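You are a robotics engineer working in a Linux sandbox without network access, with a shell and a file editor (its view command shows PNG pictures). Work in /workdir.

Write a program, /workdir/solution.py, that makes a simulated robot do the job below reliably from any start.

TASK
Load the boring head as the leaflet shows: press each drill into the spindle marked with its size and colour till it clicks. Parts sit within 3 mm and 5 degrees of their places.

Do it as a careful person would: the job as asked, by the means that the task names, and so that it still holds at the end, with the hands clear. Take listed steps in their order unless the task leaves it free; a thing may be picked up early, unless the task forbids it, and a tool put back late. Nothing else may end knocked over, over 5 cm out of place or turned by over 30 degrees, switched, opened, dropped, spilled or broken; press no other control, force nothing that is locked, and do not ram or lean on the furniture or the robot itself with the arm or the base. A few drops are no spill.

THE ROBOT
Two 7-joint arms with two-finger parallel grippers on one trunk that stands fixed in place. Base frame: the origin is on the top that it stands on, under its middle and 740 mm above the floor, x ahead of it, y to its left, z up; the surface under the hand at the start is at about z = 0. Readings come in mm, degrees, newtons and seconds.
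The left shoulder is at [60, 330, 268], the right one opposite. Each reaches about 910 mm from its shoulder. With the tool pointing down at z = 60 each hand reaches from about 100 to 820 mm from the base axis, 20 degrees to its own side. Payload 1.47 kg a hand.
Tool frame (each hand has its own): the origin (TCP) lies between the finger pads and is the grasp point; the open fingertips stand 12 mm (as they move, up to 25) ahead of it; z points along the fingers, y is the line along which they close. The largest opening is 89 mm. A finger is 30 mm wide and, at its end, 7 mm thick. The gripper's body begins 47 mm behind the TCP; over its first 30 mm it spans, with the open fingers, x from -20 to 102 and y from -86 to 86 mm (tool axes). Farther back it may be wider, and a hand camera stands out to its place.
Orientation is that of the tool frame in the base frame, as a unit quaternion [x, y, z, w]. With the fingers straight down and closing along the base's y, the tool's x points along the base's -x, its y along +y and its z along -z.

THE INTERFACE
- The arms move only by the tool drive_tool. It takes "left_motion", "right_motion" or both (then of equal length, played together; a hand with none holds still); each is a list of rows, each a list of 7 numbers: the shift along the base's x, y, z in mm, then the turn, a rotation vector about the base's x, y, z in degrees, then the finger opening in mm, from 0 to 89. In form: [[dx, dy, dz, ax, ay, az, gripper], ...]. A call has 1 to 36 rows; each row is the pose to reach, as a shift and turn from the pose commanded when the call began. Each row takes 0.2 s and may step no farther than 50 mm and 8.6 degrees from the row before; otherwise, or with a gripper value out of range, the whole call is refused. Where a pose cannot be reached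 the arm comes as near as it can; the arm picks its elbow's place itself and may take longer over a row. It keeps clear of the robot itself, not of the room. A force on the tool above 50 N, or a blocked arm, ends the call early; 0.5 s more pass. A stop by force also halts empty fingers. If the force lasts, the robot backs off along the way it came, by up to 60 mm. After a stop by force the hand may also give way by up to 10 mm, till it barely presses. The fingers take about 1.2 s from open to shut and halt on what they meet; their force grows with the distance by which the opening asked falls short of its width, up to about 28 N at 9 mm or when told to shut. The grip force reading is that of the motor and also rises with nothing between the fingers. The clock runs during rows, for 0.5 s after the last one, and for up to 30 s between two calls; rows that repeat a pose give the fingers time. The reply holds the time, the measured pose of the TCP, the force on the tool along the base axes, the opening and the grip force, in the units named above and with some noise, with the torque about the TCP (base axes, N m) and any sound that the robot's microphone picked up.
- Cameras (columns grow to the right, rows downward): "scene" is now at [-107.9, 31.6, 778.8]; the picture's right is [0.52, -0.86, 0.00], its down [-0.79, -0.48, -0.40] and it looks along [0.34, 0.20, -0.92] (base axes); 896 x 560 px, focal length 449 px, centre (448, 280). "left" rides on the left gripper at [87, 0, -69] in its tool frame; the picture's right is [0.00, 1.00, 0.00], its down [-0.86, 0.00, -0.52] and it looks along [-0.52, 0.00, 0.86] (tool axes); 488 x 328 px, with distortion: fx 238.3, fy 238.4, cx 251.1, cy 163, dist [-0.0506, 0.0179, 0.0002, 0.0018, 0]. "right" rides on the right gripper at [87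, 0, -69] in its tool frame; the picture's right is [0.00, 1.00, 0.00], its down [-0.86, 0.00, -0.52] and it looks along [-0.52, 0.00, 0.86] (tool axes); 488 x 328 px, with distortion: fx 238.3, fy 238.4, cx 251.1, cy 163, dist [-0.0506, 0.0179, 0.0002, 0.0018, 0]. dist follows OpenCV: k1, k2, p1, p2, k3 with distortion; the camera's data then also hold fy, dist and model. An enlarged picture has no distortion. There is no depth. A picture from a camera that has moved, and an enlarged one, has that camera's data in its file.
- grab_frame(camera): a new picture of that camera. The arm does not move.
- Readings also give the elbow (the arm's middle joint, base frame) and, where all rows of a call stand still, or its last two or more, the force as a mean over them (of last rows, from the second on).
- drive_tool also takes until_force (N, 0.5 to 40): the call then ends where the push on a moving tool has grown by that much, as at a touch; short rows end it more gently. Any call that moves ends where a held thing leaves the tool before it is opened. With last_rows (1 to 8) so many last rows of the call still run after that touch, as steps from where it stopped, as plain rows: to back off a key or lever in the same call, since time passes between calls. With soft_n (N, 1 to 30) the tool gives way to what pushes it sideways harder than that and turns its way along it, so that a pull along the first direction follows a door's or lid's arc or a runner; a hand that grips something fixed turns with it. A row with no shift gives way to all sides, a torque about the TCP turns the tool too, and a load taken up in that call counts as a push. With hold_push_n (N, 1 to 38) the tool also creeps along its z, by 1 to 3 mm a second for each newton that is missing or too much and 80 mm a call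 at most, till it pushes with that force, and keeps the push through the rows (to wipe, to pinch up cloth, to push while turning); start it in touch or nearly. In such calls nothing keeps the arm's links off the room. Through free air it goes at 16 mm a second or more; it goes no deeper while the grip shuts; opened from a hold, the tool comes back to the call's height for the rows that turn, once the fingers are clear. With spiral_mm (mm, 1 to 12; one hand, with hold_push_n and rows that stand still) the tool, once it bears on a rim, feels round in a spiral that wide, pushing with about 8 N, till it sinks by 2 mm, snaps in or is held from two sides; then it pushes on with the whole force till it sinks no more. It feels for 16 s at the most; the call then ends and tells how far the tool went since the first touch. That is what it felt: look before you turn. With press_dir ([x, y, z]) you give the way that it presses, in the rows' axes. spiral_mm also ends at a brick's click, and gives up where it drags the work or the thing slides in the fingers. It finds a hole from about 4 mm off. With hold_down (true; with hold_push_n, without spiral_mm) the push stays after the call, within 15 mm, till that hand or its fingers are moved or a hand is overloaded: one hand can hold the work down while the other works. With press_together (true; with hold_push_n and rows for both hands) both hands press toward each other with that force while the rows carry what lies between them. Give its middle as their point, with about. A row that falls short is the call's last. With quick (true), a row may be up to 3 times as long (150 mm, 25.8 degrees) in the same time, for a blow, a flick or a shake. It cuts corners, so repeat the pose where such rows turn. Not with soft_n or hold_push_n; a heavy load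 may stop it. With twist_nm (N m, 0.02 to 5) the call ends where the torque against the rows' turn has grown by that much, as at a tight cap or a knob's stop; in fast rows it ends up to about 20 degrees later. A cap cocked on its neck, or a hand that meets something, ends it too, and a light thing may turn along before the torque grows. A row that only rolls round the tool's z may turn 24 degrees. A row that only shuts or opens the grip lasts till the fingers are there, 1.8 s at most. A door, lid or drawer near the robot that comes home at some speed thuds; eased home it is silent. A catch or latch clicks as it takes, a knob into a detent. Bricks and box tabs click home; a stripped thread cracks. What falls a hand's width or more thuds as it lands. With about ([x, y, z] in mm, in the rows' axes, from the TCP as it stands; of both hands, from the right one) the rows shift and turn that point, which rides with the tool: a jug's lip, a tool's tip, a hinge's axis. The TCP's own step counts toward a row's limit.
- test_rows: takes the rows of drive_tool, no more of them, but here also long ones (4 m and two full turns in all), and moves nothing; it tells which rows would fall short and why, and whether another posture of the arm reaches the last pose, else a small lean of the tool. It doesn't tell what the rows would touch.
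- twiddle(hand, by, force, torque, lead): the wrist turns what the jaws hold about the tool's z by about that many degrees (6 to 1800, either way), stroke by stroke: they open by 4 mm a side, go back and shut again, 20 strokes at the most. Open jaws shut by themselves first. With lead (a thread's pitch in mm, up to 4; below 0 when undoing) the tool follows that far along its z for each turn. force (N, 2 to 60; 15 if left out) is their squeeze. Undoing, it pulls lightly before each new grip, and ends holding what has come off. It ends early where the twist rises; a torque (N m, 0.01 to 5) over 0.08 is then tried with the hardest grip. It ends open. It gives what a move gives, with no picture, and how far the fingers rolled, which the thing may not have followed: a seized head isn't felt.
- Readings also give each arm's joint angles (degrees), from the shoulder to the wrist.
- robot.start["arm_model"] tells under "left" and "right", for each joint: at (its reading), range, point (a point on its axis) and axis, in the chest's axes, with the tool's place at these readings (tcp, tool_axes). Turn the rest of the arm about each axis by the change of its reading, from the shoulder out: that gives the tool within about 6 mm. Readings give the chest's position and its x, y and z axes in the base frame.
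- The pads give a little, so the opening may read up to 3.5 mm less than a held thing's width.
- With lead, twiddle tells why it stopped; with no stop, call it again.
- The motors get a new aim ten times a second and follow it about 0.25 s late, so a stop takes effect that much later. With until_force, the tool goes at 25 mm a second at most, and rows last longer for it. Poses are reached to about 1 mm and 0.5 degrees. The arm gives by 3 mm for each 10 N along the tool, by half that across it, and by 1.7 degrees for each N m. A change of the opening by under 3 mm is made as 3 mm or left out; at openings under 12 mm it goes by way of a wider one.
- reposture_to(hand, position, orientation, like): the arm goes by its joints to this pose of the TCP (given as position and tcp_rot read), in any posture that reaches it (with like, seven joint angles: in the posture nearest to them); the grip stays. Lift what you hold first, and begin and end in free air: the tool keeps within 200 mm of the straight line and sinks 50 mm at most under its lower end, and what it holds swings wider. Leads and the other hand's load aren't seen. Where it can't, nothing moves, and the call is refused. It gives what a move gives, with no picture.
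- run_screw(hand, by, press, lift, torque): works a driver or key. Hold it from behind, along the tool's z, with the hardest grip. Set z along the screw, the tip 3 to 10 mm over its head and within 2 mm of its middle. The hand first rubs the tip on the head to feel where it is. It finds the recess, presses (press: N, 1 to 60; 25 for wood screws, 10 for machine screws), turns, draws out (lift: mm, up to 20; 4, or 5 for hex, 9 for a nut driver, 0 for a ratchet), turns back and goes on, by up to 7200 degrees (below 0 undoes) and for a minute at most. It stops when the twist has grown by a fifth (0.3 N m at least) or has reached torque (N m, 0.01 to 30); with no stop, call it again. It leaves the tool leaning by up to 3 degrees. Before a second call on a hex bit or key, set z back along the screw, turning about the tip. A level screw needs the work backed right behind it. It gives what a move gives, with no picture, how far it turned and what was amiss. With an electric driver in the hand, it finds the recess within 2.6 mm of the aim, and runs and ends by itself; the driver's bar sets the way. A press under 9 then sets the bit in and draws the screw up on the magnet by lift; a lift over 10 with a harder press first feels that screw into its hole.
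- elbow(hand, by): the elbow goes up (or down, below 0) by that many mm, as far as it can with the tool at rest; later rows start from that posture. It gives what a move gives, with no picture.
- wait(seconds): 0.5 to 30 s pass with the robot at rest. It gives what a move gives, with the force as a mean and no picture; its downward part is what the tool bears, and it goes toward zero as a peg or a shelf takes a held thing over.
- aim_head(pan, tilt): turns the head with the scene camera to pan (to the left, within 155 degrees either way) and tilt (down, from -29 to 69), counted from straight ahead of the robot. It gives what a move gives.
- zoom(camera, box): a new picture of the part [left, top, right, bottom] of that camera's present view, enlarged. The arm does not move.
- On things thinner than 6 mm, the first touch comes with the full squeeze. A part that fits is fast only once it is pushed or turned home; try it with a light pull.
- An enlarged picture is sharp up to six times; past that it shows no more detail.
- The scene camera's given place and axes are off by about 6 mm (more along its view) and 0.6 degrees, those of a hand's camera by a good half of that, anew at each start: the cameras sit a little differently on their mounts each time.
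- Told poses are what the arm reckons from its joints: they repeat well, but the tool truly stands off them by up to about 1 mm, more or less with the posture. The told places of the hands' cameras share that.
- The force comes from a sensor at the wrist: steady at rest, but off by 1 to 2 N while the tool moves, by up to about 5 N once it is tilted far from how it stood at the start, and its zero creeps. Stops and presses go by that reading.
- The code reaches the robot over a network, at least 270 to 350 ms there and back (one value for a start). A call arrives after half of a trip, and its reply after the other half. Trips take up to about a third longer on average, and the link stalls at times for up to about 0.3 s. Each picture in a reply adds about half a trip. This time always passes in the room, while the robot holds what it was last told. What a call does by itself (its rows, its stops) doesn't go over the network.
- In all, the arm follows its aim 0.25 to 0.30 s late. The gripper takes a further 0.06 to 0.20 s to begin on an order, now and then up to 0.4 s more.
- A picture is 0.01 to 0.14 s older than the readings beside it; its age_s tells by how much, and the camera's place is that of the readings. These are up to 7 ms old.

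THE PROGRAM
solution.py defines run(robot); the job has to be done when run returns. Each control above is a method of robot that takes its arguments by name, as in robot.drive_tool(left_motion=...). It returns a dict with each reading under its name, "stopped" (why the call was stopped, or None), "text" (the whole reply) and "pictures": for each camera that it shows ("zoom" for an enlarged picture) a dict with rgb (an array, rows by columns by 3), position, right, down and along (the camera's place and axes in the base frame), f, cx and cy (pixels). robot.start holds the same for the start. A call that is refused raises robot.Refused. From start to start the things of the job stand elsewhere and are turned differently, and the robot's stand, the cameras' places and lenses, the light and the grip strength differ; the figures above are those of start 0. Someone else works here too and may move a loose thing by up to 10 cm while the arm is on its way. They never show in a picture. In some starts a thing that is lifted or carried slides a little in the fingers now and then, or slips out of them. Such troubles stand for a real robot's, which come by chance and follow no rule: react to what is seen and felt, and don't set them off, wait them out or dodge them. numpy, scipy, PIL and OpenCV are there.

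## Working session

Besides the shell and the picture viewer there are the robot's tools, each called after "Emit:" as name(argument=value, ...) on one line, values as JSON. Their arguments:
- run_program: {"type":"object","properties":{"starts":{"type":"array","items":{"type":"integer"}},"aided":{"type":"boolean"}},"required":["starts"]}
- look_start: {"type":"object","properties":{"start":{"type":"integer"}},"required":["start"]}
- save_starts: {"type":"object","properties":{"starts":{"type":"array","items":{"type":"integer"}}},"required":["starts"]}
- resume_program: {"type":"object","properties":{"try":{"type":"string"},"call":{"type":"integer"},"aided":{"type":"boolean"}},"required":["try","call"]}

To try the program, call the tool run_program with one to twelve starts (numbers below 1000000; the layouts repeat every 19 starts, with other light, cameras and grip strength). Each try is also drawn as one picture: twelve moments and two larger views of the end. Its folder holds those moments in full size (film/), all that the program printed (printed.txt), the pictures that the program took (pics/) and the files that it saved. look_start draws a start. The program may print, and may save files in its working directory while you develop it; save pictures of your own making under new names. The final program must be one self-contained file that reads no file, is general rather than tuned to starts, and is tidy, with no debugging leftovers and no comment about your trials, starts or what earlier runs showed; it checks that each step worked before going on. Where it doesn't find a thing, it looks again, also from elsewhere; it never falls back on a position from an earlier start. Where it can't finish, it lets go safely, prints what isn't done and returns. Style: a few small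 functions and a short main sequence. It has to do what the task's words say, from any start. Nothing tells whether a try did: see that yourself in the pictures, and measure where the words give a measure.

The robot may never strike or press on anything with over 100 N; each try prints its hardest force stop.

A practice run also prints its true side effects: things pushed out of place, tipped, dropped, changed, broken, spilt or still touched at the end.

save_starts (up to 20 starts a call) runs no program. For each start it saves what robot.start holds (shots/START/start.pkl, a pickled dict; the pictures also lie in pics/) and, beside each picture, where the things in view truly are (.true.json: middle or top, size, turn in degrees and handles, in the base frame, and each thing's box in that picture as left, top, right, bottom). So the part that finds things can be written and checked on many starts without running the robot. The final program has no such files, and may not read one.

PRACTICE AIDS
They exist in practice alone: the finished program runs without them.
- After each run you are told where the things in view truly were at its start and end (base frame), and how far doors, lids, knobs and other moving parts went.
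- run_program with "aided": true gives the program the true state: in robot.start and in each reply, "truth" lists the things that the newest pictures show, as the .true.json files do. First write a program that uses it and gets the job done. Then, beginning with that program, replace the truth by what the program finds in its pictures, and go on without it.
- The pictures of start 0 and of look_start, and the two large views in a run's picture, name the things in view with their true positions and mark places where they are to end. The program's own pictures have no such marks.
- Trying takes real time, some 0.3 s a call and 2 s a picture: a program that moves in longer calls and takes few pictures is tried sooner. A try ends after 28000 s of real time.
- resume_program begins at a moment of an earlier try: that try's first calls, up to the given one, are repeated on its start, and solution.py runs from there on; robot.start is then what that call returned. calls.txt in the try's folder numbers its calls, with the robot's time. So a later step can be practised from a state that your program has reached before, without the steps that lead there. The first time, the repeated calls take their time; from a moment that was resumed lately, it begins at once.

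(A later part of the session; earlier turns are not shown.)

```bash
cd /workdir/dev && cat f_task.py
```

```text
# ---------------------------------------------------------------- the job

STATIONS = ([290, -70, 160], [270, 0, 220], [270, -60, 260], [230, -40, 300], [320, -60, 330])


def confirm(drill, views, spread, solids=()):
    """Set the drill's pose to where the views show it, unless the solids hide most of it."""
    if not any(view.shows(drill.spine()[3:], solids).mean() > 0.5 for view in views):
        log("  hidden"); snap(views, drill)  # DEBUG
        return
    before = drill.pose  # DEBUG
    drill.pose = fit(drill.outline, drill.pose, views, spread, (5, 3, 1.5, 0.7), solids)
    log("  confirm", drill.kind.name, step_between(BASE, inv(before) @ drill.pose), round(drill.likeness(views, solids, 0.6), 2)); snap(views, drill)  # DEBUG
    if drill.likeness(views, solids, 0.6) < 0.55:
        raise Setback(f"the {drill.kind.name} is not where it was expected")


def take(arm, drill, pose, width):
    """Move the open fingers round the drill and shut them on it."""
    arm.move(pose, force=6)
    arm.grip(0)
    log("  took", arm.side, arm.width, width)  # DEBUG
    if not -4 < arm.width - width < 2.5:
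        raise Setback(f"the {arm.side} hand got no proper hold of the {drill.kind.name}")
    arm.note(drill)


def pick(bench, arm, drill, grips, turn_over=False):
    """Lift the drill with the best of the grips that the arm can reach; False if it reaches none."""
    grips = sorted(grips[:60], key=lambda grip: sum(norm(step_between(grip.pose, pose)) < 6 for pose in bench.tried))
    if grips:
        arm.other.park(bench.solids())
        arm.grip(36)
    grip = next((grip for grip in grips if arm.come_over(grip.pose, bench.solids(), turn_over)), None)
    if grip is None:
        return False
    log("pick", arm.side, drill.kind.name, place(drill.pose), grip.width, grip.opening, "tilt", round(angle(axis(grip.pose), -Z)), "room", round(clearance(grip.pose, grip.opening, TRUNK + bench.solids(drill), 4), 1))  # DEBUG
    bench.tried.append(grip.pose)
    bench.loose.remove(drill)
    hold, above = inv(drill.pose) @ grip.pose, grip.pose @ shift(z=-75)
    arm.grip(grip.opening)
    arm.move(above)
    spread = [2, 2, 0, 0, 0, 0] if drill.stance else [0, 2, 2, 4, 0, 0]
    confirm(drill, [arm.photo(drill.spine().mean(0), 55)], spread, bench.supports())
    take(arm, drill, drill.pose @ hold, grip.width)
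    for pose, stride in ((shift(z=25) @ arm.aim, 6), (above, 15)):
        arm.line(pose, stride)
        arm.held()
    return True


def put_down(bench, arm, doubt=20):
    """Lay the drill in the hand on a bare place of the table, feeling for it from `doubt` mm above."""
    kind = arm.held().kind
    hold = inv(frame(place(arm.load.pose), axis(arm.load.pose), 0.5 * X - Z))
    pitch = -30 * arm.load.stance or kind.resting_pitch
    lying = [frame([0, 0, 0], heading(yaw), Z) @ turn(Y, pitch) for yaw in range(0, 360, 45)]
    height = -skin(drill_solids(kind, lying[0]), 20)[:, 2].min()
    arm.other.park(bench.solids())
    for turn_over, (x, y, _) in product((False, True), bench.bare_places()):
        for pose in sorted(shift(x, y, height) @ lying @ hold, key=arm.turn_to):
            if (clearance(pose, 90, TRUNK + bench.solids()) > 10
                    and arm.travel(shift(z=110) @ pose, bench.solids(), then=pose, turn_over=turn_over)):
                arm.move(shift(z=doubt) @ pose)
                arm.line(shift(z=-3) @ pose, stride=2, until_force=4)
                drill = arm.held()
                log("put down", place(drill.pose))  # DEBUG
                arm.release()
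                arm.line(shift(z=130) @ arm.pose)
                return drill
    raise Setback(f"there is no place to lay down the {kind.name}")


def meet(bench, turn_over):
    """Hold out the right hand's drill and bring the left hand before its tip; the left one's grip."""
    left, right, solids = bench.left, bench.right, bench.solids()
    left.grip(70)
    for turned, station in product((turn_over, not turn_over), STATIONS):
        drill = Drill(right.load.kind, frame(station, Y + Z, Z))
        offer = drill.pose @ inv(right.load.pose)
        grip = end_grip(drill, offer[:3, 1] * -np.sign(offer[0, 1]))
        way = dict(goal=grip.pose @ shift(70, 0, -80), solids=solids + drill.solids(), then=grip.pose,
                   turn_over=turned)
        if left.ends(**way) and right.travel(offer, solids, margin=20) and left.travel(**way):
            return grip
    raise Setback("the hands found no place to meet")


def hand_over(bench, turn_over):
    """Pass the drill from the right hand, which has its shank, to the left."""
    left, right = bench.left, bench.right
    grip = meet(bench, turn_over)
    drill = right.held()
    views = [left.photo(apply(drill.pose, 15 * Z), 45)]
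    left.move(grip.pose @ shift(z=-80))
    views.append(left.photo(apply(drill.pose, 15 * Z), 45))
    confirm(drill, views, [3, 1, 3, 0.5, 6, 0])
    right.note(drill)
    left.grip(grip.opening)
    take(left, drill, end_grip(drill, grip.pose[:3, 0]).pose, grip.width)
    right.release()
    right.line(shift(*(-30 * axis(drill.pose))) @ right.pose @ shift(z=-70))
    right.park(bench.solids())


def move_aside(bench, drill, least):
    """Lay the drill in the open with either hand; False if neither gets a grip on it."""
    kinds = [top_grips(drill, (0, 20))] if drill.stance else [side_grips(drill), lengthwise_grips(drill)]
    for grips in (ranked(kind, bench.solids(without=drill), least) for kind in kinds):
        for turn_over, arm in product((False, True), (bench.right, bench.left)):
            if pick(bench, arm, drill, grips, turn_over):
                bench.inspect(put_down(bench, arm))
                return True
    return False


def fetch(bench, seated):
    """Get a drill for the seat into the left hand, its shank pointing out and the wrist set for that seat."""
    kind, seat = seated.kind, end_grip(seated, Y).pose
    turn_over = not bench.left.ends(shift(z=110) @ seat, [], then=seat, margin=0)
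    for _ in range(5):
        drills = sorted((drill for drill in bench.loose if drill.kind is kind), key=lambda drill: -drill.stance)
        if not drills:
            raise Setback(f"no {kind.name} was found")
        for drill in drills:
            solids = bench.solids(without=drill)
            if drill.stance == 0 and pick(bench, bench.right, drill, ranked(shank_grips(drill), solids, 2)):
                return hand_over(bench, turn_over)
            grips = ranked(top_grips(drill), solids, 1) if drill.stance == 1 else []
            if any(pick(bench, bench.left, drill, grips, turned) for turned in (turn_over, not turn_over)):
                return
        beside = [other for other in bench.loose if other not in drills
                  and distances(other.spine(), drills[0].solids()).min() < 40]
        if not any(move_aside(bench, drill, least) for least in (1, -1.5) for drill in drills + beside):
            break
    bench.loose = []
    raise Setback(f"the fingers found no room round the {kind.name}")


def push_till_click(arm, lowest, most_force):
    """Push down in small steps, yielding sideways, till the drill has clicked and bears on its seat."""
    for _ in range(32):
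        if place(arm.pose)[2] < lowest or arm.force[2] > (18 if arm.heard_click else most_force):
            break
        arm.line(shift(*(0.2 * arm.force[:2]), -1.5) @ arm.aim)
        log("     push", round(place(arm.pose)[2] - lowest, 1), arm.force, arm.heard_click)  # DEBUG
    log("  pushed", arm.heard_click, round(place(arm.pose)[2] - lowest, 1), arm.force)  # DEBUG
    arm.line(arm.pose, stride=5)
    log("     eased", arm.force)  # DEBUG


def over_spindle(bench, seated):
    """Bring the left hand over a seat, the fingers across the row of spindles."""
    bench.right.park(bench.solids())
    for turn_over, side in product((False, True), (-1, 1)):
        grip = end_grip(seated, side * bench.head[:3, 1])
        if bench.left.come_over(grip.pose, bench.solids(), turn_over, heights=(110,)):
            return grip
    raise Setback("the left hand found no way to the spindle")


def insert(bench, number, seated):
    """Feel the drill in the left hand into the spindle, push it down and let go; True if it clicked."""
    arm, shank = bench.left, -SHANK_END - COLLAR
    over_spindle(bench, seated)
    drill = arm.held()
    drill.pose = frame(place(drill.pose), axis(drill.pose), arm.pose[:3, 0])
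    confirm(drill, [arm.photo(apply(drill.pose, 22 * Z), 44, blockers=[])], [0.3, 0.3, 3, 0.5, 1, 0])
    arm.note(drill)
    goal = frame(place(seated.pose), Z, drill.pose[:3, 0]) @ inv(drill.pose) @ arm.pose
    arm.move(shift(z=shank + 8) @ goal)
    arm.heard_click = False
    arm.line(goal, stride=1.5, until_force=6)
    log("  insert", number, "left over", place(arm.pose) - place(goal), arm.reply["left_ft_force"])  # DEBUG
    if apart(arm.pose, goal) > shank - 7:
        arm.line(arm.aim, rest=10, hold_push_n=10, spiral_mm=6)
    if apart(arm.pose, goal) > shank - 6 and not arm.heard_click:
        raise Setback(f"the {drill.kind.name} did not go into its spindle")
    push_till_click(arm, place(goal)[2] - 4, 30)
    bench.inserted[number] = seated
    arm.release()
    arm.line(shift(z=80) @ goal)
    return arm.heard_click


def press_home(bench, number):
    """Press with shut fingers on a twist drill's collar, or on top of a borer; True once it is home."""
    arm, seated = bench.left, bench.inserted[number]
    arm.grip(50)
    pose, drill = over_spindle(bench, seated).pose, Drill(seated.kind, shift(z=CATCH) @ seated.pose)
    del bench.inserted[number]
    confirm(drill, [arm.photo(apply(drill.pose, 22 * Z), 55)], [0.3, 0.3, 3, 0.5, 0.5, 0])
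    bench.inserted[number] = seated
    shoulder = drill.kind.tip if drill.kind.cutter > SHANK_RADIUS else COLLAR
    pose[2, 3] = place(seated.pose)[2] + shoulder + fingertips(5)
    arm.move(shift(z=CATCH + 5) @ pose)
    arm.grip(0)
    arm.line(pose, stride=1.5, until_force=6)
    log("  press", place(arm.pose) - place(pose), arm.width)  # DEBUG
    push_till_click(arm, place(pose)[2] - 4, 40)
    sunk = place(arm.pose)[2] < place(pose)[2] + 0.5
    log("  pressed", place(arm.pose) - place(pose), arm.force)  # DEBUG
    arm.grip(36)
    arm.line(shift(z=75) @ pose)
    return arm.heard_click or sunk


def free_hands(bench):
    """Draw both hands back from the work and lay down what they hold."""
    for arm in (bench.left, bench.right):
        if arm.opening == 0:
            arm.line(arm.aim, rest=5)
            if arm.load is None or arm.width < 2:
                arm.release()
        if arm.room(arm.joints, [TABLE, *bench.solids(), *arm.other.solids()]) < 70:
            arm.line(arm.pose @ shift(z=-90))
    for arm in (bench.left, bench.right):
        if arm.load:
            arm.load_width = arm.width
            put_down(bench, arm, doubt=60)


def load_spindle(bench, number, kind):
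    """Carry out one step of the leaflet, starting afresh after a setback; True once the drill is home."""
    for attempt in range(10):
        try:
            if attempt or not bench.loose:
                free_hands(bench)
                bench.survey()
            seated = Drill(kind, bench.head @ shift(*(SPINDLES[number] + COLLAR * Z)))
            if any(map(seated.matches, bench.loose)):
                bench.loose = [drill for drill in bench.loose if not seated.matches(drill)]
                bench.inserted[number] = seated
            if number not in bench.inserted:
                fetch(bench, seated)
                if insert(bench, number, seated):
                    return True
            if press_home(bench, number):
                return True
        except Setback as setback:
            print(f"Spindle {number + 1}: {setback}.")
    return False


def run(robot):
    bench, steps = Bench(robot), list(LEAFLET)
    for arm in (bench.left, bench.right):
        x, _, z = place(arm.pose)
        arm.line(shift(min(0, 350 - x), 0, 380 - z) @ arm.pose)
    while steps and load_spindle(bench, *steps[0]):
        steps.pop(0)
    try:
        free_hands(bench)
        for arm in (bench.left, bench.right):
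            arm.park(bench.solids())
    except Setback as setback:
        print(f"At the end, {setback}.")
    for number, kind in steps:
        print(f"Not done: the {kind.name} is not home in spindle {number + 1}.")
    if not steps:
        print("All seven drills are home.")
```

```bash
cd /workdir/dev && cat c_vision.py z_debug.py mc.py mock.py ed.py
```

```text
# ---------------------------------------------------------------- seeing

def camera_pose(picture):
    return frame(picture["position"], picture["along"], picture["right"])


class View:
    """An enlarged picture, its camera's corrected pose and the robot's parts that are in the way."""

    def __init__(self, picture, correction, blockers):
        self.picture = picture  # DEBUG
        self.pose = camera_pose(picture) @ correction
        self.focal = picture["f"]
        self.centre = np.array([picture["cx"], picture["cy"]]) - 0.5
        self.blockers = blockers
        smooth = cv2.GaussianBlur(picture["rgb"].astype(np.float32), (0, 0), 0.7)
        (red, green, blue), light = np.moveaxis(smooth, 2, 0), smooth.max(2)
        self.layers = np.stack([red - 2 * green + blue, -light, 2 * (green - blue), light])
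        self.size = np.array(light.shape[::-1])

    def project(self, points):
        local = (points - place(self.pose)) @ self.pose[:3, :3]
        return self.centre + self.focal * local[..., :2] / np.maximum(local[..., 2:], 1)

    def frames(self, points):
        pixels = self.project(points)
        return np.all((pixels > 3) & (pixels < self.size - 4), axis=1)

    def shows(self, points, solids=()):
        return self.frames(points) & ~hidden(place(self.pose), points, [*self.blockers, *solids])

    def read(self, colours, points):
        pixels = np.clip(np.rint(self.project(points)), 0, self.size - 1).astype(int)
        return self.layers[colours, pixels[..., 1], pixels[..., 0]]

    def contrast(self, outline, origins, gap):
        """How well the outline, set at each of the origins, parts its colours from the rest."""
        points, out = origins[:, None] + outline[:, :3], outline[:, 6:9] * gap
        colours = outline[:, 9].astype(int)
        drop = self.read(colours, points - out) - self.read(colours, points + out)
        return np.tanh(drop / (0.25 * self.layers[WHITE, ::8, ::8].mean())).mean(1)

    def edges(self, outline, reach):
        """For each outline point: the nearest strong edge's pixel, its normal (mm a pixel), its strength."""
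        points, colours = outline[:, :3], outline[:, 9:]
        pixels = self.project(points)
        normals = unit(self.project(points + outline[:, 3:6]) - pixels)[:, ::-1] * [1, -1]
        outward = self.project(points + outline[:, 6:9]) - pixels
        normals *= np.where(np.sum(normals * outward, 1, keepdims=True) < 0, -1, 1)
        scale = self.focal / max(20, np.mean((points - place(self.pose)) @ axis(self.pose)))
        span = max(reach * scale, 1.5)
        offsets = np.arange(-int(4 * span) - 6, int(4 * span) + 7) / 4
        columns, rows = np.moveaxis(pixels[:, None] + normals[:, None] * offsets[:, None], 2, 0)
        profile = map_coordinates(self.layers, [colours + 0 * rows, rows, columns], order=1, mode="nearest")
        light = map_coordinates(self.layers[WHITE], [rows, columns], order=1, mode="nearest")
        drop = profile[:, :-12] - profile[:, 12:] + profile[:, 4:-8] - profile[:, 8:-4]
        drop /= light.mean(1, keepdims=True) + 15
        best = np.argmax(drop * (1 - 0.5 * (offsets[6:-6] / span) ** 2), axis=1)
        strength = np.clip((drop[np.arange(len(best)), best] - 0.08) / 0.2, 0, 1)
        return pixels + normals * offsets[6 + best, None], normals / scale, strength


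def match(shape, pose, view, solids, reach):
    """The shape's points that the view shows (in its own frame) with their edges, and their share."""
    outline = shape(apply(inv(pose), place(view.pose)))
    shown = view.shows(apply(pose, outline[:, :3]), solids)
    pixels, normals, strength = view.edges(moved(pose, outline), reach)
    return outline[shown, :3], pixels[shown], normals[shown], strength[shown], shown.mean()


def fit(shape, guess, views, spread, reaches, solids=()):
    """The pose near the guess at which the shape's outline lies best on the pictures' edges.

    spread tells how far the guess may be off along and about each of its own axes.
    """
    def posed(change):
        change = change * spread
        return guess @ shift(*change[:3]) @ turn(change[3:])

    def misfit(change, matches, slack):
        pose, errors = posed(change), [change * min(1, 0.6 / slack)]
        for view, (points, pixels, normals, strength, _) in zip(views, matches):
            off = np.sum((view.project(apply(pose, points)) - pixels) * normals, 1) / slack
            errors.append(strength * np.sign(off) * np.sqrt(np.log1p(off ** 2)))
        return np.concatenate(errors)

    change = np.zeros(6)
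    for reach in reaches:
        matches = [match(shape, posed(change), view, solids, reach) for view in views]
        change = least_squares(misfit, change, args=(matches, reach / 3), method="lm", ftol=1e-3).x
    return posed(change)


def support(shape, pose, view, solids, slack):
    """The share of the outline in view that lies on an edge, and the share that is in view."""
    points, pixels, normals, strength, share = match(shape, pose, view, solids, 1.5 * slack)
    off = np.sum((view.project(apply(pose, points)) - pixels) * normals, 1)
    return np.sum(strength * (np.abs(off) < slack)) / max(1, len(off)), share


def search(shape, view, origins, turns, gap, count=1):
    """The few best poses, well apart, of all that the origins and the turns make up."""
    if len(origins) == 0:
        return []
    toward_eye = place(view.pose) - origins.mean(0)
    scores = np.array([view.contrast(moved(turned, shape(toward_eye @ turned[:3, :3])), origins, gap)
                       for turned in turns])
    found = []
    for _ in range(count):
        way, spot = np.unravel_index(np.argmax(scores), scores.shape)
        if scores[way, spot] < 0.25:
            break
        found.append(shift(*origins[spot]) @ turns[way])
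        scores[:, norm(origins - origins[spot], axis=1) < 8 * gap] = 0
    return found


def grid(xs, ys, spacing):
    return np.array(list(product(np.arange(*xs, spacing), np.arange(*ys, spacing), [0.0])))


def find_standing(shape, view, yaws, spacing, gap):
    """The pose of a large thing that stands on the table, or None."""
    origins = grid((50, 700), (-450, 550), spacing)
    origins = origins[view.frames(origins)]
    for guess in search(shape, view, origins, [turn(Z, yaw) for yaw in yaws], gap):
        pose = fit(shape, guess, [view], [10, 10, 5, 0, 0, 5], (2 * gap, gap, 4, 3))
        if support(shape, pose, view, [], 3)[0] > 0.5:
            return pose
    return None


@dataclass(eq=False)
class Drill:
    kind: Kind
    pose: np.ndarray
    score: float = 0.0

    @property
    def stance(self):
        """1 if it stands tip up, -1 if it stands on its head, 0 if it lies."""
        return int(axis(self.pose)[2] / 0.9)

    def solids(self):
        return drill_solids(self.kind, self.pose)

    def outline(self, eye):
        return drill_outline(self.kind, eye)

    def spine(self):
        return apply(self.pose, np.outer(np.linspace(SHANK_END, self.kind.tip, 12), Z))

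    def matches(self, other):
        return self.kind is other.kind and norm(self.spine() - other.spine(), axis=1).max() < 8

    def clashes(self, other):
        return apart(self.pose, other.pose) < 17 or distances(self.spine()[1:-1], other.solids()).min() < 0

    def likeness(self, views, solids, slack):
        """From 0 to about 1: how well the views bear out that the drill is there."""
        found, shown = np.array([support(self.outline, self.pose, view, solids, slack) for view in views]).T
        best = 0.88 if self.kind is HINGE else 1  # its head is not quite round
        return found @ shown / max(shown.sum(), 0.6 * len(views)) / best


def drill_guesses(view, spots, holes, solids):
    """Rough places of drills that rest at some of the spots or stand in the holes."""
    spots = np.vstack([spots + (level + 10.5) * Z for level in (0, 8, 30, 68)])
    spots = spots[np.abs(distances(spots, [TABLE, *solids]) - 9) < 5]
    spots = spots[view.shows(spots + COLLAR_RADIUS * Z, solids)]
    bands = {colour: spots[view.contrast(circle(9 * Z, 4.5, colour, 8), spots, 3) > 0.25]
             for colour in (RED, BLACK)}
    bores = (holes[:, None] + grid((-4.5, 5), (-4.5, 5), 1.5) + COLLAR * Z).reshape(-1, 3)
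    for kind in KINDS:
        lying = [frame([0, 0, 0], heading(yaw), Z) @ turn(Y, kind.resting_pitch) for yaw in range(0, 360, 8)]
        ways = [(bands[kind.colour], lying), (bores[view.shows(bores)], [BASE])]
        if kind is HINGE:
            ways.append((spots + kind.stem_end * Z, [turn(X, 180)]))
        for origins, turns in ways:
            for pose in search(Drill(kind, BASE).outline, view, origins, turns, 2, count=6):
                yield Drill(kind, pose)


def find_drills(views, spots, holes, solids, slack, least):
    """The drills that the views agree on, the surest first. slack: how far edges may be off."""
    rated, drills = [], []
    for view in views:
        for drill in drill_guesses(view, spots, holes, solids):
            spread = [3, 3, 0.3, 0.2, 0.2, 0] if drill.stance else [2, 3, 3, 5, 2, 0]
            drill.pose = fit(drill.outline, drill.pose, [view], spread, (3, 2), solids)
            if drill.likeness([view], solids, 1.5) > 0.55:
                drill.pose = fit(drill.outline, drill.pose, views, spread, (4, 2, 1.2 * slack), solids)
                drill.score = drill.likeness(views, solids, slack)
                rated.append(drill)
    for drill in sorted(rated, key=lambda drill: -drill.score):
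        sunk = distances(place(drill.pose)[None], [TABLE, *solids]) < 0.7 * COLLAR_RADIUS
        if drill.score > least and not sunk and not any(map(drill.clashes, drills)):
            drills.append(drill)
    return drills




import sys, builtins
np.set_printoptions(precision=1, suppress=True, linewidth=200, legacy='1.25')
_n = [0]
def yaw(T): return round(np.degrees(np.arctan2(T[1, 0], T[0, 0])), 1)
def log(*a):
    with open("log.txt", "a") as f: builtins.print(*a, file=f)
def print(*a):
    builtins.print(*a); log("##", *a)
def trace(arm, k):
    r = arm.reply
    extra = [l for l in r['text'].split('\n') if l and not l.startswith(('left_', 'right_', 'chest', 'head pan', 'time', 'stops so far')) and 'joints allow' not in l]
    if extra or r['stopped'] or k.get('off', 0) > 10 or k.get('err', 0) > 12:
        log("    t", r['time'], arm.side, place(arm.pose), 'F', r[arm.side + '_ft_force'], 'w', arm.width, {a: b for a, b in k.items() if 'motion' not in a}, 'STOP' if r['stopped'] else '', [e.split('; the commanded')[0][:200] for e in extra])
def snap(views, drill):
    ims = []
    for v in views:
        im = v.picture['rgb'].copy()
        for u in v.project(moved(drill.pose, drill.outline(apply(inv(drill.pose), place(v.pose))))[:, :3]):
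            cv2.circle(im, tuple(int(round(a * 8)) for a in np.clip(u, -999, 3000)), 8, (0, 255, 0), -1, cv2.LINE_AA, 3)
        _n[0] += 1; cv2.putText(im, str(_n[0]), (5, 20), 0, .7, (255, 255, 0), 2); cv2.imwrite(f"c{_n[0]:03d}.jpg", im[..., ::-1])
    log("    pic", _n[0])
import os; os.environ['OMP_NUM_THREADS']='1'; os.environ['OPENBLAS_NUM_THREADS']='1'
from mock import *
import json,glob,time,traceback
LOG=[]
lib.log=lambda *a:LOG.append(' '.join(map(str,a)))
lib.confirm=lambda *a,**k:None
Arm.photo=lambda *a,**k:None
class Sim:
    Refused=KeyError
    start=R.start
    def __init__(s): s.b=None; s.want=10
    def arm(s,side): return getattr(s.b,side)
    def rep(s,a,j,w,text=''):
        T=a.chain.forward(j)[0]; d=a.side
        return {d+'_joint angles':np.array(j),d+'_position':place(T),d+'_tcp_rot':Rotation.from_matrix(T[:3,:3]).as_quat(),d+'_grip_width':w,d+'_ft_force':[0,0,0],'stopped':None,'text':text,'time':0}
    def path(s,k):
        side='left' if 'left_motion' in k else 'right'; a=s.arm(side); j=a.joints; prev=np.zeros(6); rows=k[side+'_motion']
        assert 1<=len(rows)<=36
        for r in rows:
            r=np.array(r); assert norm(r[:3]-prev[:3])<=50 and norm(r[3:6]-prev[3:6])<=8.6 and 0<=r[6]<=89; prev=r
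        for r in rows[::-3][::-1]:
            T=shift(*(place(a.aim)+r[:3])); T[:3,:3]=turn(r[3:6])[:3,:3]@a.aim[:3,:3]
            q=a.chain.solve(T,j)
            if q is None: return a,j,r[6],False
            j=q
        return a,j,r[6],True
    def drive_tool(s,**k):
        a,j,w,ok=s.path(k); return s.rep(a,j,w or (a.width if a.load else s.want),'' if ok else 'out of reach')
    def test_rows(s,**k):
        a,j,w,ok=s.path(k); T=a.chain.forward(j)[0]
        ok=ok and distances(apply(T,np.outer([-200,-150,-100,-60],Z)),TRUNK).min()>66
        return {'text':'every row is in reach' if ok else 'no'}
    def reposture_to(s,hand,position,orientation,like):
        a=s.arm(hand); return s.rep(a,np.array(like),a.width)
_take=lib.take
def take(arm,drill,pose,width): arm.robot.want=width; _take(arm,drill,pose,width)
lib.take=take
def lie(kind,xy,yaw): return Drill(kind,frame([*xy,10.5],heading(yaw),Z)@turn(Y,kind.resting_pitch))
def insp(b,d): b.loose.append(lie(d.kind,place(d.pose)[:2],np.degrees(np.arctan2(*axis(d.pose)[1::-1]))))
Bench.inspect=insp
def layout(n):
    th={}
    for f in glob.glob(f'../shots/{n}/pics/*.true.json'):
        for t in json.load(open(f))['things']: th[t['name']]=t
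    return th
HEADS={0:(220,290),1:(220,190),2:(220,290),3:(270,340),4:(320,240),5:(270,190),6:(220,140),8:(320,140),9:(270,190),10:(320,140),11:(220,240),12:(320,140),13:(170,140),14:(220,190),15:(220,340),16:(270,190),17:(270,240),18:(270,190)}
def mk(n):
    th=layout(n); s=Sim(); b=Bench(s); s.b=b; bl,lf=th['drill block'],th['boring head leaflet']
    b.head=shift(*HEADS[n]); b.block=shift(*bl['centre'][:2])@turn(Z,bl['yaw']+90); b.leaflet=shift(*lf['centre'][:2])@turn(Z,lf['yaw']+90)@shift(-93.5)
    for a in (b.left,b.right): a.reply=s.rep(a,Arm.PARKED,89); a.aim=a.pose
    b.marks=cKDTree([[HEADS[n][0]+270,HEADS[n][1]-570+d,0] for d in (-80,0,80)]+[[0,0,0],[74,0,0]]); return b
def trial(seed,inverted=False):
    rng=np.random.default_rng(seed); n=list(HEADS)[seed%len(HEADS)]; b=mk(n); step=6 if inverted else rng.integers(2,7); num,kind=LEAFLET[step]
    b.inserted={k:Drill(kd,b.head@shift(*(SPINDLES[k]+10*Z))) for k,kd in LEAFLET[:step]}
    while True:
        xy=(place(b.block)+heading(rng.uniform(0,360))*rng.uniform(80,180)+heading(rng.uniform(0,360))*rng.uniform(60,100))[:2]
        d=Drill(kind,shift(*xy,50.5)@turn(X,180)) if inverted else lie(kind,xy,rng.uniform(0,360))
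        if distances(skin(d.solids(),5),b.supports()+b.screen()+TRUNK).min()>3: break
    b.loose=[d]; LOG.clear(); t=time.time(); seated=Drill(kind,b.head@shift(*(SPINDLES[num]+10*Z))); p0=d.pose
    try: fetch(b,seated); over_spindle(b,seated); r='ok'
    except Setback as e: r='FAIL '+str(e)
    except Exception: r='CRASH '+traceback.format_exc()
    return f'{seed} L{n} {kind.name[:9]} {place(p0)[:2]} {axis(p0)} {r} {time.time()-t:.0f}s '+' | '.join(l.split(kind.name)[0]+l.split(']')[-1] for l in LOG if l.startswith('pick'))+f' T{sum("TEST" in l for l in LOG)}'
if __name__=='__main__':
    for seed in eval(sys.argv[1]): print(trial(seed,len(sys.argv)>2),flush=True)
import pickle,sys
import lib
from lib import *
lib.log=lambda *a:print(*a); lib.trace=lambda *a:None; lib.snap=lambda *a:None; lib.yaw=lambda T:round(np.degrees(np.arctan2(T[1,0],T[0,0])),1)
np.set_printoptions(precision=1,suppress=True,linewidth=200)
class R:
    Refused=KeyError
    start=pickle.load(open('../shots/0/start.pkl','rb'))
def setj(arm,j,w=20):
    j=np.array(j,float); T=arm.chain.forward(j)[0]; s=arm.side
    arm.reply={s+'_joint angles':j,s+'_position':place(T),s+'_tcp_rot':Rotation.from_matrix(T[:3,:3]).as_quat(),s+'_grip_width':w}; arm.aim=T
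def world(head,block,leaf):
    b=Bench(R); b.head=shift(*head); b.block=shift(*block[:2])@turn(Z,block[2]); b.leaflet=shift(*leaf[:2])@turn(Z,leaf[2])@shift(-67.4)
    setj(b.left,Arm.PARKED); setj(b.right,Arm.PARKED); return b
import re
def sub(f,a,b,cnt=1):
    s=open(f).read(); assert s.count(a)>=1,(f,a); assert cnt!=1 or s.count(a)==1,(f,a,s.count(a)); open(f,'w').write(s.replace(a,b))
def fn(f,name,new):
    """replace a def/class (any indent) by new text"""
    s=open(f).read(); ms=list(re.finditer(r'^( *)(def|class) '+name+r'\b',s,re.M)); assert len(ms)==1,(name,len(ms)); m=ms[0]; ind=len(m.group(1))
    e=re.compile(r'\n+(?= {0,%d}[^ \n)])|\n*\Z'%ind).search(s,m.end())
    open(f,'w').write(s[:m.start()]+(new.strip('\n')+s[e.start():] if new else s[e.end():]))
```

```bash
cd /workdir/runs && ls 024_start103 | head -20; grep -v "^ *go \|push\|^ *left\|^ *right" 024_start103/log.txt | cut -c1-260 | head -90
```

```text
c001.jpg
c002.jpg
c003.jpg
c004.jpg
c005.jpg
c006.jpg
c007.jpg
c008.jpg
c009.jpg
c010.jpg
calls.txt
film
film.png
log.txt
pics
printed.txt
solution.py
leaflet [584.9 -30.7   0. ] 7.2 (0.7833257, 1.0)
head [319.8 139.6  -0. ] 0.2 [(1.0, 1.0), (0.98571426, 1.0)]
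block [ 320.5 -149.6    0. ] -0.2 [(0.9219124, 0.9838709677419355), (0.87761164, 0.9838709677419355)]
leaflet [581.2 -41.4   0. ] 7.2 (0.73214287, 1.0)
wide [('black 35 ', 1.11, [385.0, -92.0, 17.0]), ('red 15 mm', 1.0, [235.0, -146.0, 10.0]), ('red 5 mm ', 0.99, [189.0, -189.0, 10.0]), ('black 5 m', 0.98, [202.0, -84.0, 11.0]), ('red 5 mm ', 0.96, [322.0, -34.0, 10.0]), ('red 5 mm ', 0.94, [306.0, -33.0, 40.
  seen red 5 mm drill 0.92 [330.5 -34.3  11.5] [ 1.  -0.1  0. ] True
  seen black 35 mm borer 0.89 [392.  -80.9  13.4] [0.3 0.9 0.2] True
  seen black 8 mm drill 0.82 [347.7 -99.4  54.9] [-0.  0.  1.] True
  seen red 15 mm borer 1.0 [ 240.3 -137.5   11.7] [ 0.5  0.9 -0. ] True
  seen red 5 mm drill 0.99 [ 195.9 -188.    11.2] [1.  0.1 0. ] True
  seen black 5 mm drill 0.96 [197.8 -80.6  11.6] [-0.8  0.6 -0. ] True
  seen black 8 mm drill 0.76 [ 348.2 -100.    55.2] [ 0. -0.  1.] False
  seen black 8 mm drill 0.72 [ 292.7 -125.    54.6] [-0. -0.  1.] True
pick left black 8 mm drill [347.8 -99.4  40.4] 20.0 36.0 tilt 0 room 6.9
  confirm black 8 mm drill [ 0.6  0.5  0.   0.  -0.  -0. ] 0.79
    pic 1
  took left 20.1 20.0
  confirm black 8 mm drill [ 0.1  0.4 -0.  -0.5 -0.5  0. ] 0.96
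    pic 2
    t 152.1 left [319.3 235.6 125.6] F [0.7, 0.5, 0.3] w 20.1 {'until_force': 6, 'err': 4.6} STOP ['stopped in row 18 (left hand): the force on the tool changed by as much as was asked']
  insert 0 left over [0.6 0.2 4.6] [0.7, 0.5, 0.3]
    t 161.0 left [319.4 235.8 120.3] F [-1.4, 0.0, 11.6] w 20.1 {'err': 5.3}  ['heard: snap']
     eased [4.2 1.1 0.1]
pick left black 8 mm drill [ 292.8 -124.9   40.1] 20.0 36.0 tilt 0 room 6.7
  confirm black 8 mm drill [ 0.5  0.8  0.  -0.  -0.   0. ] 0.89
    pic 3
  took left 20.1 20.0
  confirm black 8 mm drill [ 0.1  0.4  0.6 -0.1 -0.6  0. ] 0.96
    pic 4
    t 203.6 left [320.1 107.7 135.1] F [0.2, 0.5, -0.3] w 20.1 {'until_force': 6, 'err': 14.4} STOP ['stopped in row 11 (left hand): the force on the tool changed by as much as was asked']
  insert 4 left over [ 0.5 -0.1 14.4] [0.2, 0.5, -0.3]
    t 215.6 left [319.9 107.8 120. ] F [-0.5, 0.2, 11.3] w 20.1 {'err': 6.4}  ['heard: snap']
     eased [0.2 0.4 0.8]
pick right red 5 mm drill [ 189.4 -188.6   11.1] 20.0 32.0 tilt 12 room 14.5
  confirm red 5 mm drill [ 0.  -0.2 -0.2 -0.1 -0.   0. ] 0.98
    pic 5
  took right 19.8 20.0
    t 273.2 right [ 420.2 -300.    31.9] F [-0.1, -0.1, 0.1] w 19.8 {'until_force': 4, 'err': 4.3} STOP ['stopped in row 12 (right hand): the force on the tool changed by as much as was asked']
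put down [ 420.4 -299.7   11.3]
  seen red 5 mm drill 1.0 [ 426.9 -299.4   11.3] [1. 0. 0.] True
pick right red 5 mm drill [ 420.4 -299.5   11.2] 10.0 22.0 tilt 0 room 15.8
  confirm red 5 mm drill [ 0.   0.1 -0.  -0.3  0.  -0. ] 0.99
    pic 6
  took right 9.5 10.0
  confirm red 5 mm drill [-1.8  0.4 -0.4 -0.3 -1.6 -0. ] 0.91
    pic 8
  took left 19.8 20.0
  confirm red 5 mm drill [ 0.  -0.1 -0.1  0.  -0.7 -0. ] 0.8
    pic 9
    t 351.2 left [319.9 203.9 126.7] F [0.3, 0.5, 0.1] w 19.8 {'until_force': 6, 'err': 5.2} STOP ['stopped in row 18 (left hand): the force on the tool changed by as much as was asked']
  insert 1 left over [0.5 0.4 5.2] [0.3, 0.5, 0.1]
    t 360.1 left [319.5 203.8 122. ] F [0.2, -1.7, 9.4] w 19.8 {'err': 6.4}  ['heard: snap']
     eased [-0.2 -0.2  0.6]
pick right black 35 mm borer [388.8 -91.8  11.6] 35.0 47.0 tilt 0 room 4.0
  confirm black 35 mm borer [ 0.   0.  -0.3  0.1  0.   0. ] 1.08
    pic 10
  took right 35.0 35.0
    t 415.7 right [ 380.4 -260.1   36.4] F [-0.5, -0.1, 0.0] w 35.0 {'until_force': 4, 'err': 3.8} STOP ['stopped in row 12 (right hand): the force on the tool changed by as much as was asked']
put down [ 420.1 -299.9   12.5]
  seen black 35 mm borer 1.07 [ 412.6 -292.2   12.6] [-0.7  0.7  0.1] True
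## Spindle 4: the fingers found no room round the red 5 mm drill.
leaflet [581.3 -41.4   0. ] 7.1 (0.73214287, 1.0)
block [ 320.6 -149.5    0. ] -0.1 [(0.9996126, 0.9758064516129032), (1.0, 0.9838709677419355)]
leaflet [581.3 -41.1   0. ] 7.1 (0.73214287, 1.0)
wide [('black 35 ', 1.07, [422.0, -299.0, 10.0]), ('red 15 mm', 1.0, [236.0, -146.0, 10.0]), ('black 5 m', 0.98, [202.0, -84.0, 11.0]), ('red 5 mm ', 0.96, [322.0, -34.0, 11.0]), ('red 5 mm ', 0.94, [306.0, -33.0, 40.0]), ('black 5 m', 0.71, [348.0, 112.0, 78.
  seen black 35 mm borer 1.1 [ 412.5 -291.7   13.1] [-0.7  0.7  0.2] True
  seen red 15 mm borer 1.0 [ 240.1 -137.2   10.2] [ 0.5  0.9 -0. ] True
  seen black 5 mm drill 0.96 [197.3 -80.   10. ] [-0.8  0.6 -0. ] True
  seen red 5 mm drill 0.98 [329.9 -34.7  10.8] [ 1.  -0.1  0. ] True
  seen red 15 mm borer 0.91 [ 239.7 -137.1    9. ] [0.5 0.9 0. ] False
## Spindle 4: the fingers found no room round the red 5 mm drill.
leaflet [581.2 -41.1   0. ] 7.2 (0.73214287, 1.0)
block [ 320.4 -149.4    0. ] -0.1 [(0.99971926, 0.9758064516129032), (1.0, 0.9838709677419355)]
leaflet [581.  -41.2   0. ] 7.1 (0.73214287, 1.0)
wide [('black 35 ', 1.09, [422.0, -300.0, 9.0]), ('red 15 mm', 1.0, [235.0, -146.0, 10.0]), ('black 5 m', 0.98, [202.0, -84.0, 12.0]), ('red 5 mm ', 0.96, [322.0, -34.0, 11.0]), ('red 5 mm ', 0.93, [306.0, -33.0, 40.0]), ('black 8 m', 0.69, [341.0, 131.0, 79.0
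  seen black 35 mm borer 1.11 [ 412.5 -291.8   12.7] [-0.7  0.7  0.2] True
  seen red 15 mm borer 1.0 [ 240.3 -137.    10.7] [ 0.5  0.9 -0. ] True
  seen black 5 mm drill 0.95 [197.6 -80.   10.8] [-0.8  0.6 -0. ] True
  seen red 5 mm drill 0.99 [329.7 -34.8  10.5] [ 1.  -0.1  0. ] True
  seen red 15 mm borer 0.91 [ 239.6 -137.2    9.2] [ 0.5  0.9 -0. ] False
## Spindle 4: the fingers found no room round the red 5 mm drill.
leaflet [580.9 -41.2   0. ] 7.0 (0.73214287, 1.0)
block [ 320.4 -149.8    0. ] -0.2 [(0.998241, 0.9758064516129032), (1.0, 0.9838709677419355)]
leaflet [581.3 -41.4   0. ] 7.1 (0.73214287, 1.0)
wide [('black 35 ', 1.07, [422.0, -300.0, 10.0]), ('red 15 mm', 1.0, [235.0, -146.0, 10.0]), ('black 5 m', 0.98, [202.0, -84.0, 11.0]), ('red 5 mm ', 0.96, [322.0, -34.0, 11.0]), ('red 5 mm ', 0.94, [306.0, -33.0, 40.0]), ('black 5 m', 0.71, [348.0, 112.0, 78.
  seen black 35 mm borer 1.11 [ 412.3 -291.8   12.8] [-0.7  0.7  0.2] True
  seen red 15 mm borer 1.0 [ 240.1 -137.2   11.1] [ 0.5  0.9 -0. ] True
  seen black 5 mm drill 0.96 [197.5 -80.2  11. ] [-0.8  0.6 -0. ] True
  seen red 5 mm drill 0.99 [329.7 -34.9  10.7] [ 1.  -0.1  0. ] True
  seen red 15 mm borer 0.9 [ 239.7 -137.2    9.2] [0.5 0.9 0. ] False
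```

```bash
cd /workdir/runs && ls 024_start103/pics | head -60; for r in 023_start84 022_start65 021_start46 0*_start8; do echo == $r; grep -A4 "^pick.*red 5" $r/log.txt | cut -c1-200; done
```

```text
000_left.json
000_left.png
000_right.json
000_right.png
000_scene.json
000_scene.png
008_scene.json
008_scene.png
009_zoom.json
009_zoom.png
010_zoom.json
010_zoom.png
011_zoom.json
011_zoom.png
012_zoom.json
012_zoom.png
014_zoom.json
014_zoom.png
017_zoom.json
017_zoom.png
020_zoom.json
020_zoom.png
024_zoom.json
024_zoom.png
027_zoom.json
027_zoom.png
030_scene.json
030_scene.png
031_zoom.json
031_zoom.png
034_zoom.json
034_zoom.png
037_zoom.json
037_zoom.png
040_zoom.json
040_zoom.png
042_zoom.json
042_zoom.png
051_zoom.json
051_zoom.png
059_zoom.json
059_zoom.png
085_zoom.json
085_zoom.png
093_zoom.json
093_zoom.png
120_zoom.json
120_zoom.png
134_zoom.json
134_zoom.png
136_zoom.json
136_zoom.png
143_zoom.json
143_zoom.png
152_zoom.json
152_zoom.png
154_zoom.json
154_zoom.png
164_zoom.json
164_zoom.png
== 023_start84
pick right red 5 mm drill [ 189.4 -187.7   12. ] 20.0 32.0 tilt 12 room 14.5
  confirm red 5 mm drill [-0.   0.   0.4 -0.2 -0.   0. ] 0.99
    pic 5
  took right 0.0 20.0
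## Spindle 2: the right hand got no proper hold of the red 5 mm drill.
--
pick right red 5 mm drill [ 125.5 -157.1   10.8] 10.0 22.0 tilt 12 room 48.7
  confirm red 5 mm drill [ 0.  -0.  -0.3  0.4  0.  -0. ] 0.98
    pic 6
  took right 10.0 10.0
    go right 333.9 [315.4 -93.3 324.7] 1 [ 58 -59 -25 160   5  38 -50]
--
pick right red 5 mm drill [323.5 -33.3  11.7] 69.0 81.0 tilt 20 room 0.1
  confirm red 5 mm drill [-0.   0.9 -0.7  0.   0.  -0. ] 1.0
    pic 11
    t 477.6 right [329.3 -35.3  49.8] F [-0.7, 0.0, 0.1] w 80.4 {'until_force': 6, 'err': 23.1} STOP ['stopped in row 12 (right hand): the force on the tool changed by as much as was asked']
## Spindle 4: the right hand was stopped on its way.
--
pick right red 5 mm drill [323.1 -33.3  12.1] 69.0 81.0 tilt 20 room 0.1
  hidden
    pic 12
  took right 68.9 69.0
    go right 550.3 [187.6 166.6 126. ] 2 [ 95  38 -24  82   8  88 161]
--
pick right red 5 mm drill [181.3 151.8  11.2] 10.0 22.0 tilt 0 room 26.3
  confirm red 5 mm drill [ 0.   0.2 -0.1  0.3  0.   0. ] 0.99
    pic 13
  took right 9.5 10.0
    go right 601.5 [270.9 -93.2 254.3] 2 [ 54 -58 -25 167  21  43 -68]
== 022_start65
pick right red 5 mm drill [ 188.9 -188.8   10.8] 20.0 32.0 tilt 12 room 14.5
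  confirm red 5 mm drill [ 0.  -0.1 -0.5 -0.4 -0.  -0. ] 0.99
    pic 7
  took right 19.6 20.0
    go right 288.1 [179.6  29.5 140.3] 1 [ 46 -11  25 144   6  47  68]
--
pick right red 5 mm drill [180.3  30.   11.8] 10.0 22.0 tilt 0 room 22.9
  confirm red 5 mm drill [ 0.  -0.1  0.5 -0.  -0.  -0. ] 0.99
    pic 8
  took right 9.6 10.0
    go right 341.2 [269.9 -92.7 254. ] 1 [ 25 -52   0 164  49  56 -89]
--
pick right red 5 mm drill [323.4 -33.6  11.3] 69.0 81.0 tilt 20 room 0.4
  hidden
    pic 14
  took right 68.8 69.0
    go right 525.0 [186.7 166.7 125.2] 2 [ 95  38 -24  82   7  88 161]
--
pick right red 5 mm drill [182.8  95.4  11.2] 5.0 17.0 tilt 0 room 4.4
  confirm red 5 mm drill [ 0.  -0.5  0.3 -0.   0.  -0. ] 1.0
    pic 15
  took right 4.8 5.0
    go right 576.6 [215.  149.6 139.2] 1 [  69   12    2  117    1   51 -108]
--
pick right red 5 mm drill [180.  149.8  12. ] 10.0 22.0 tilt 0 room 26.8
  confirm red 5 mm drill [0.  0.3 0.7 0.1 0.  0. ] 0.99
    pic 16
  took right 10.0 10.0
    go right 632.4 [270.5 -92.6 254.6] 2 [ 53 -58 -25 168  23  42 -70]
== 021_start46
== 004_start8
== 005_start8
== 006_start8
== 007_start8
== 008_start8
== 009_start8grep: 021_start46/log.txt: No such file or directory
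grep: 004_start8/log.txt: No such file or directory
grep: 005_start8/log.txt: No such file or directory
grep: 006_start8/log.txt: No such file or directory
grep: 007_start8/log.txt: No such file or directory
grep: 008_start8/log.txt: No such file or directory
grep: 009_start8/log.txt: No such file or directory
```

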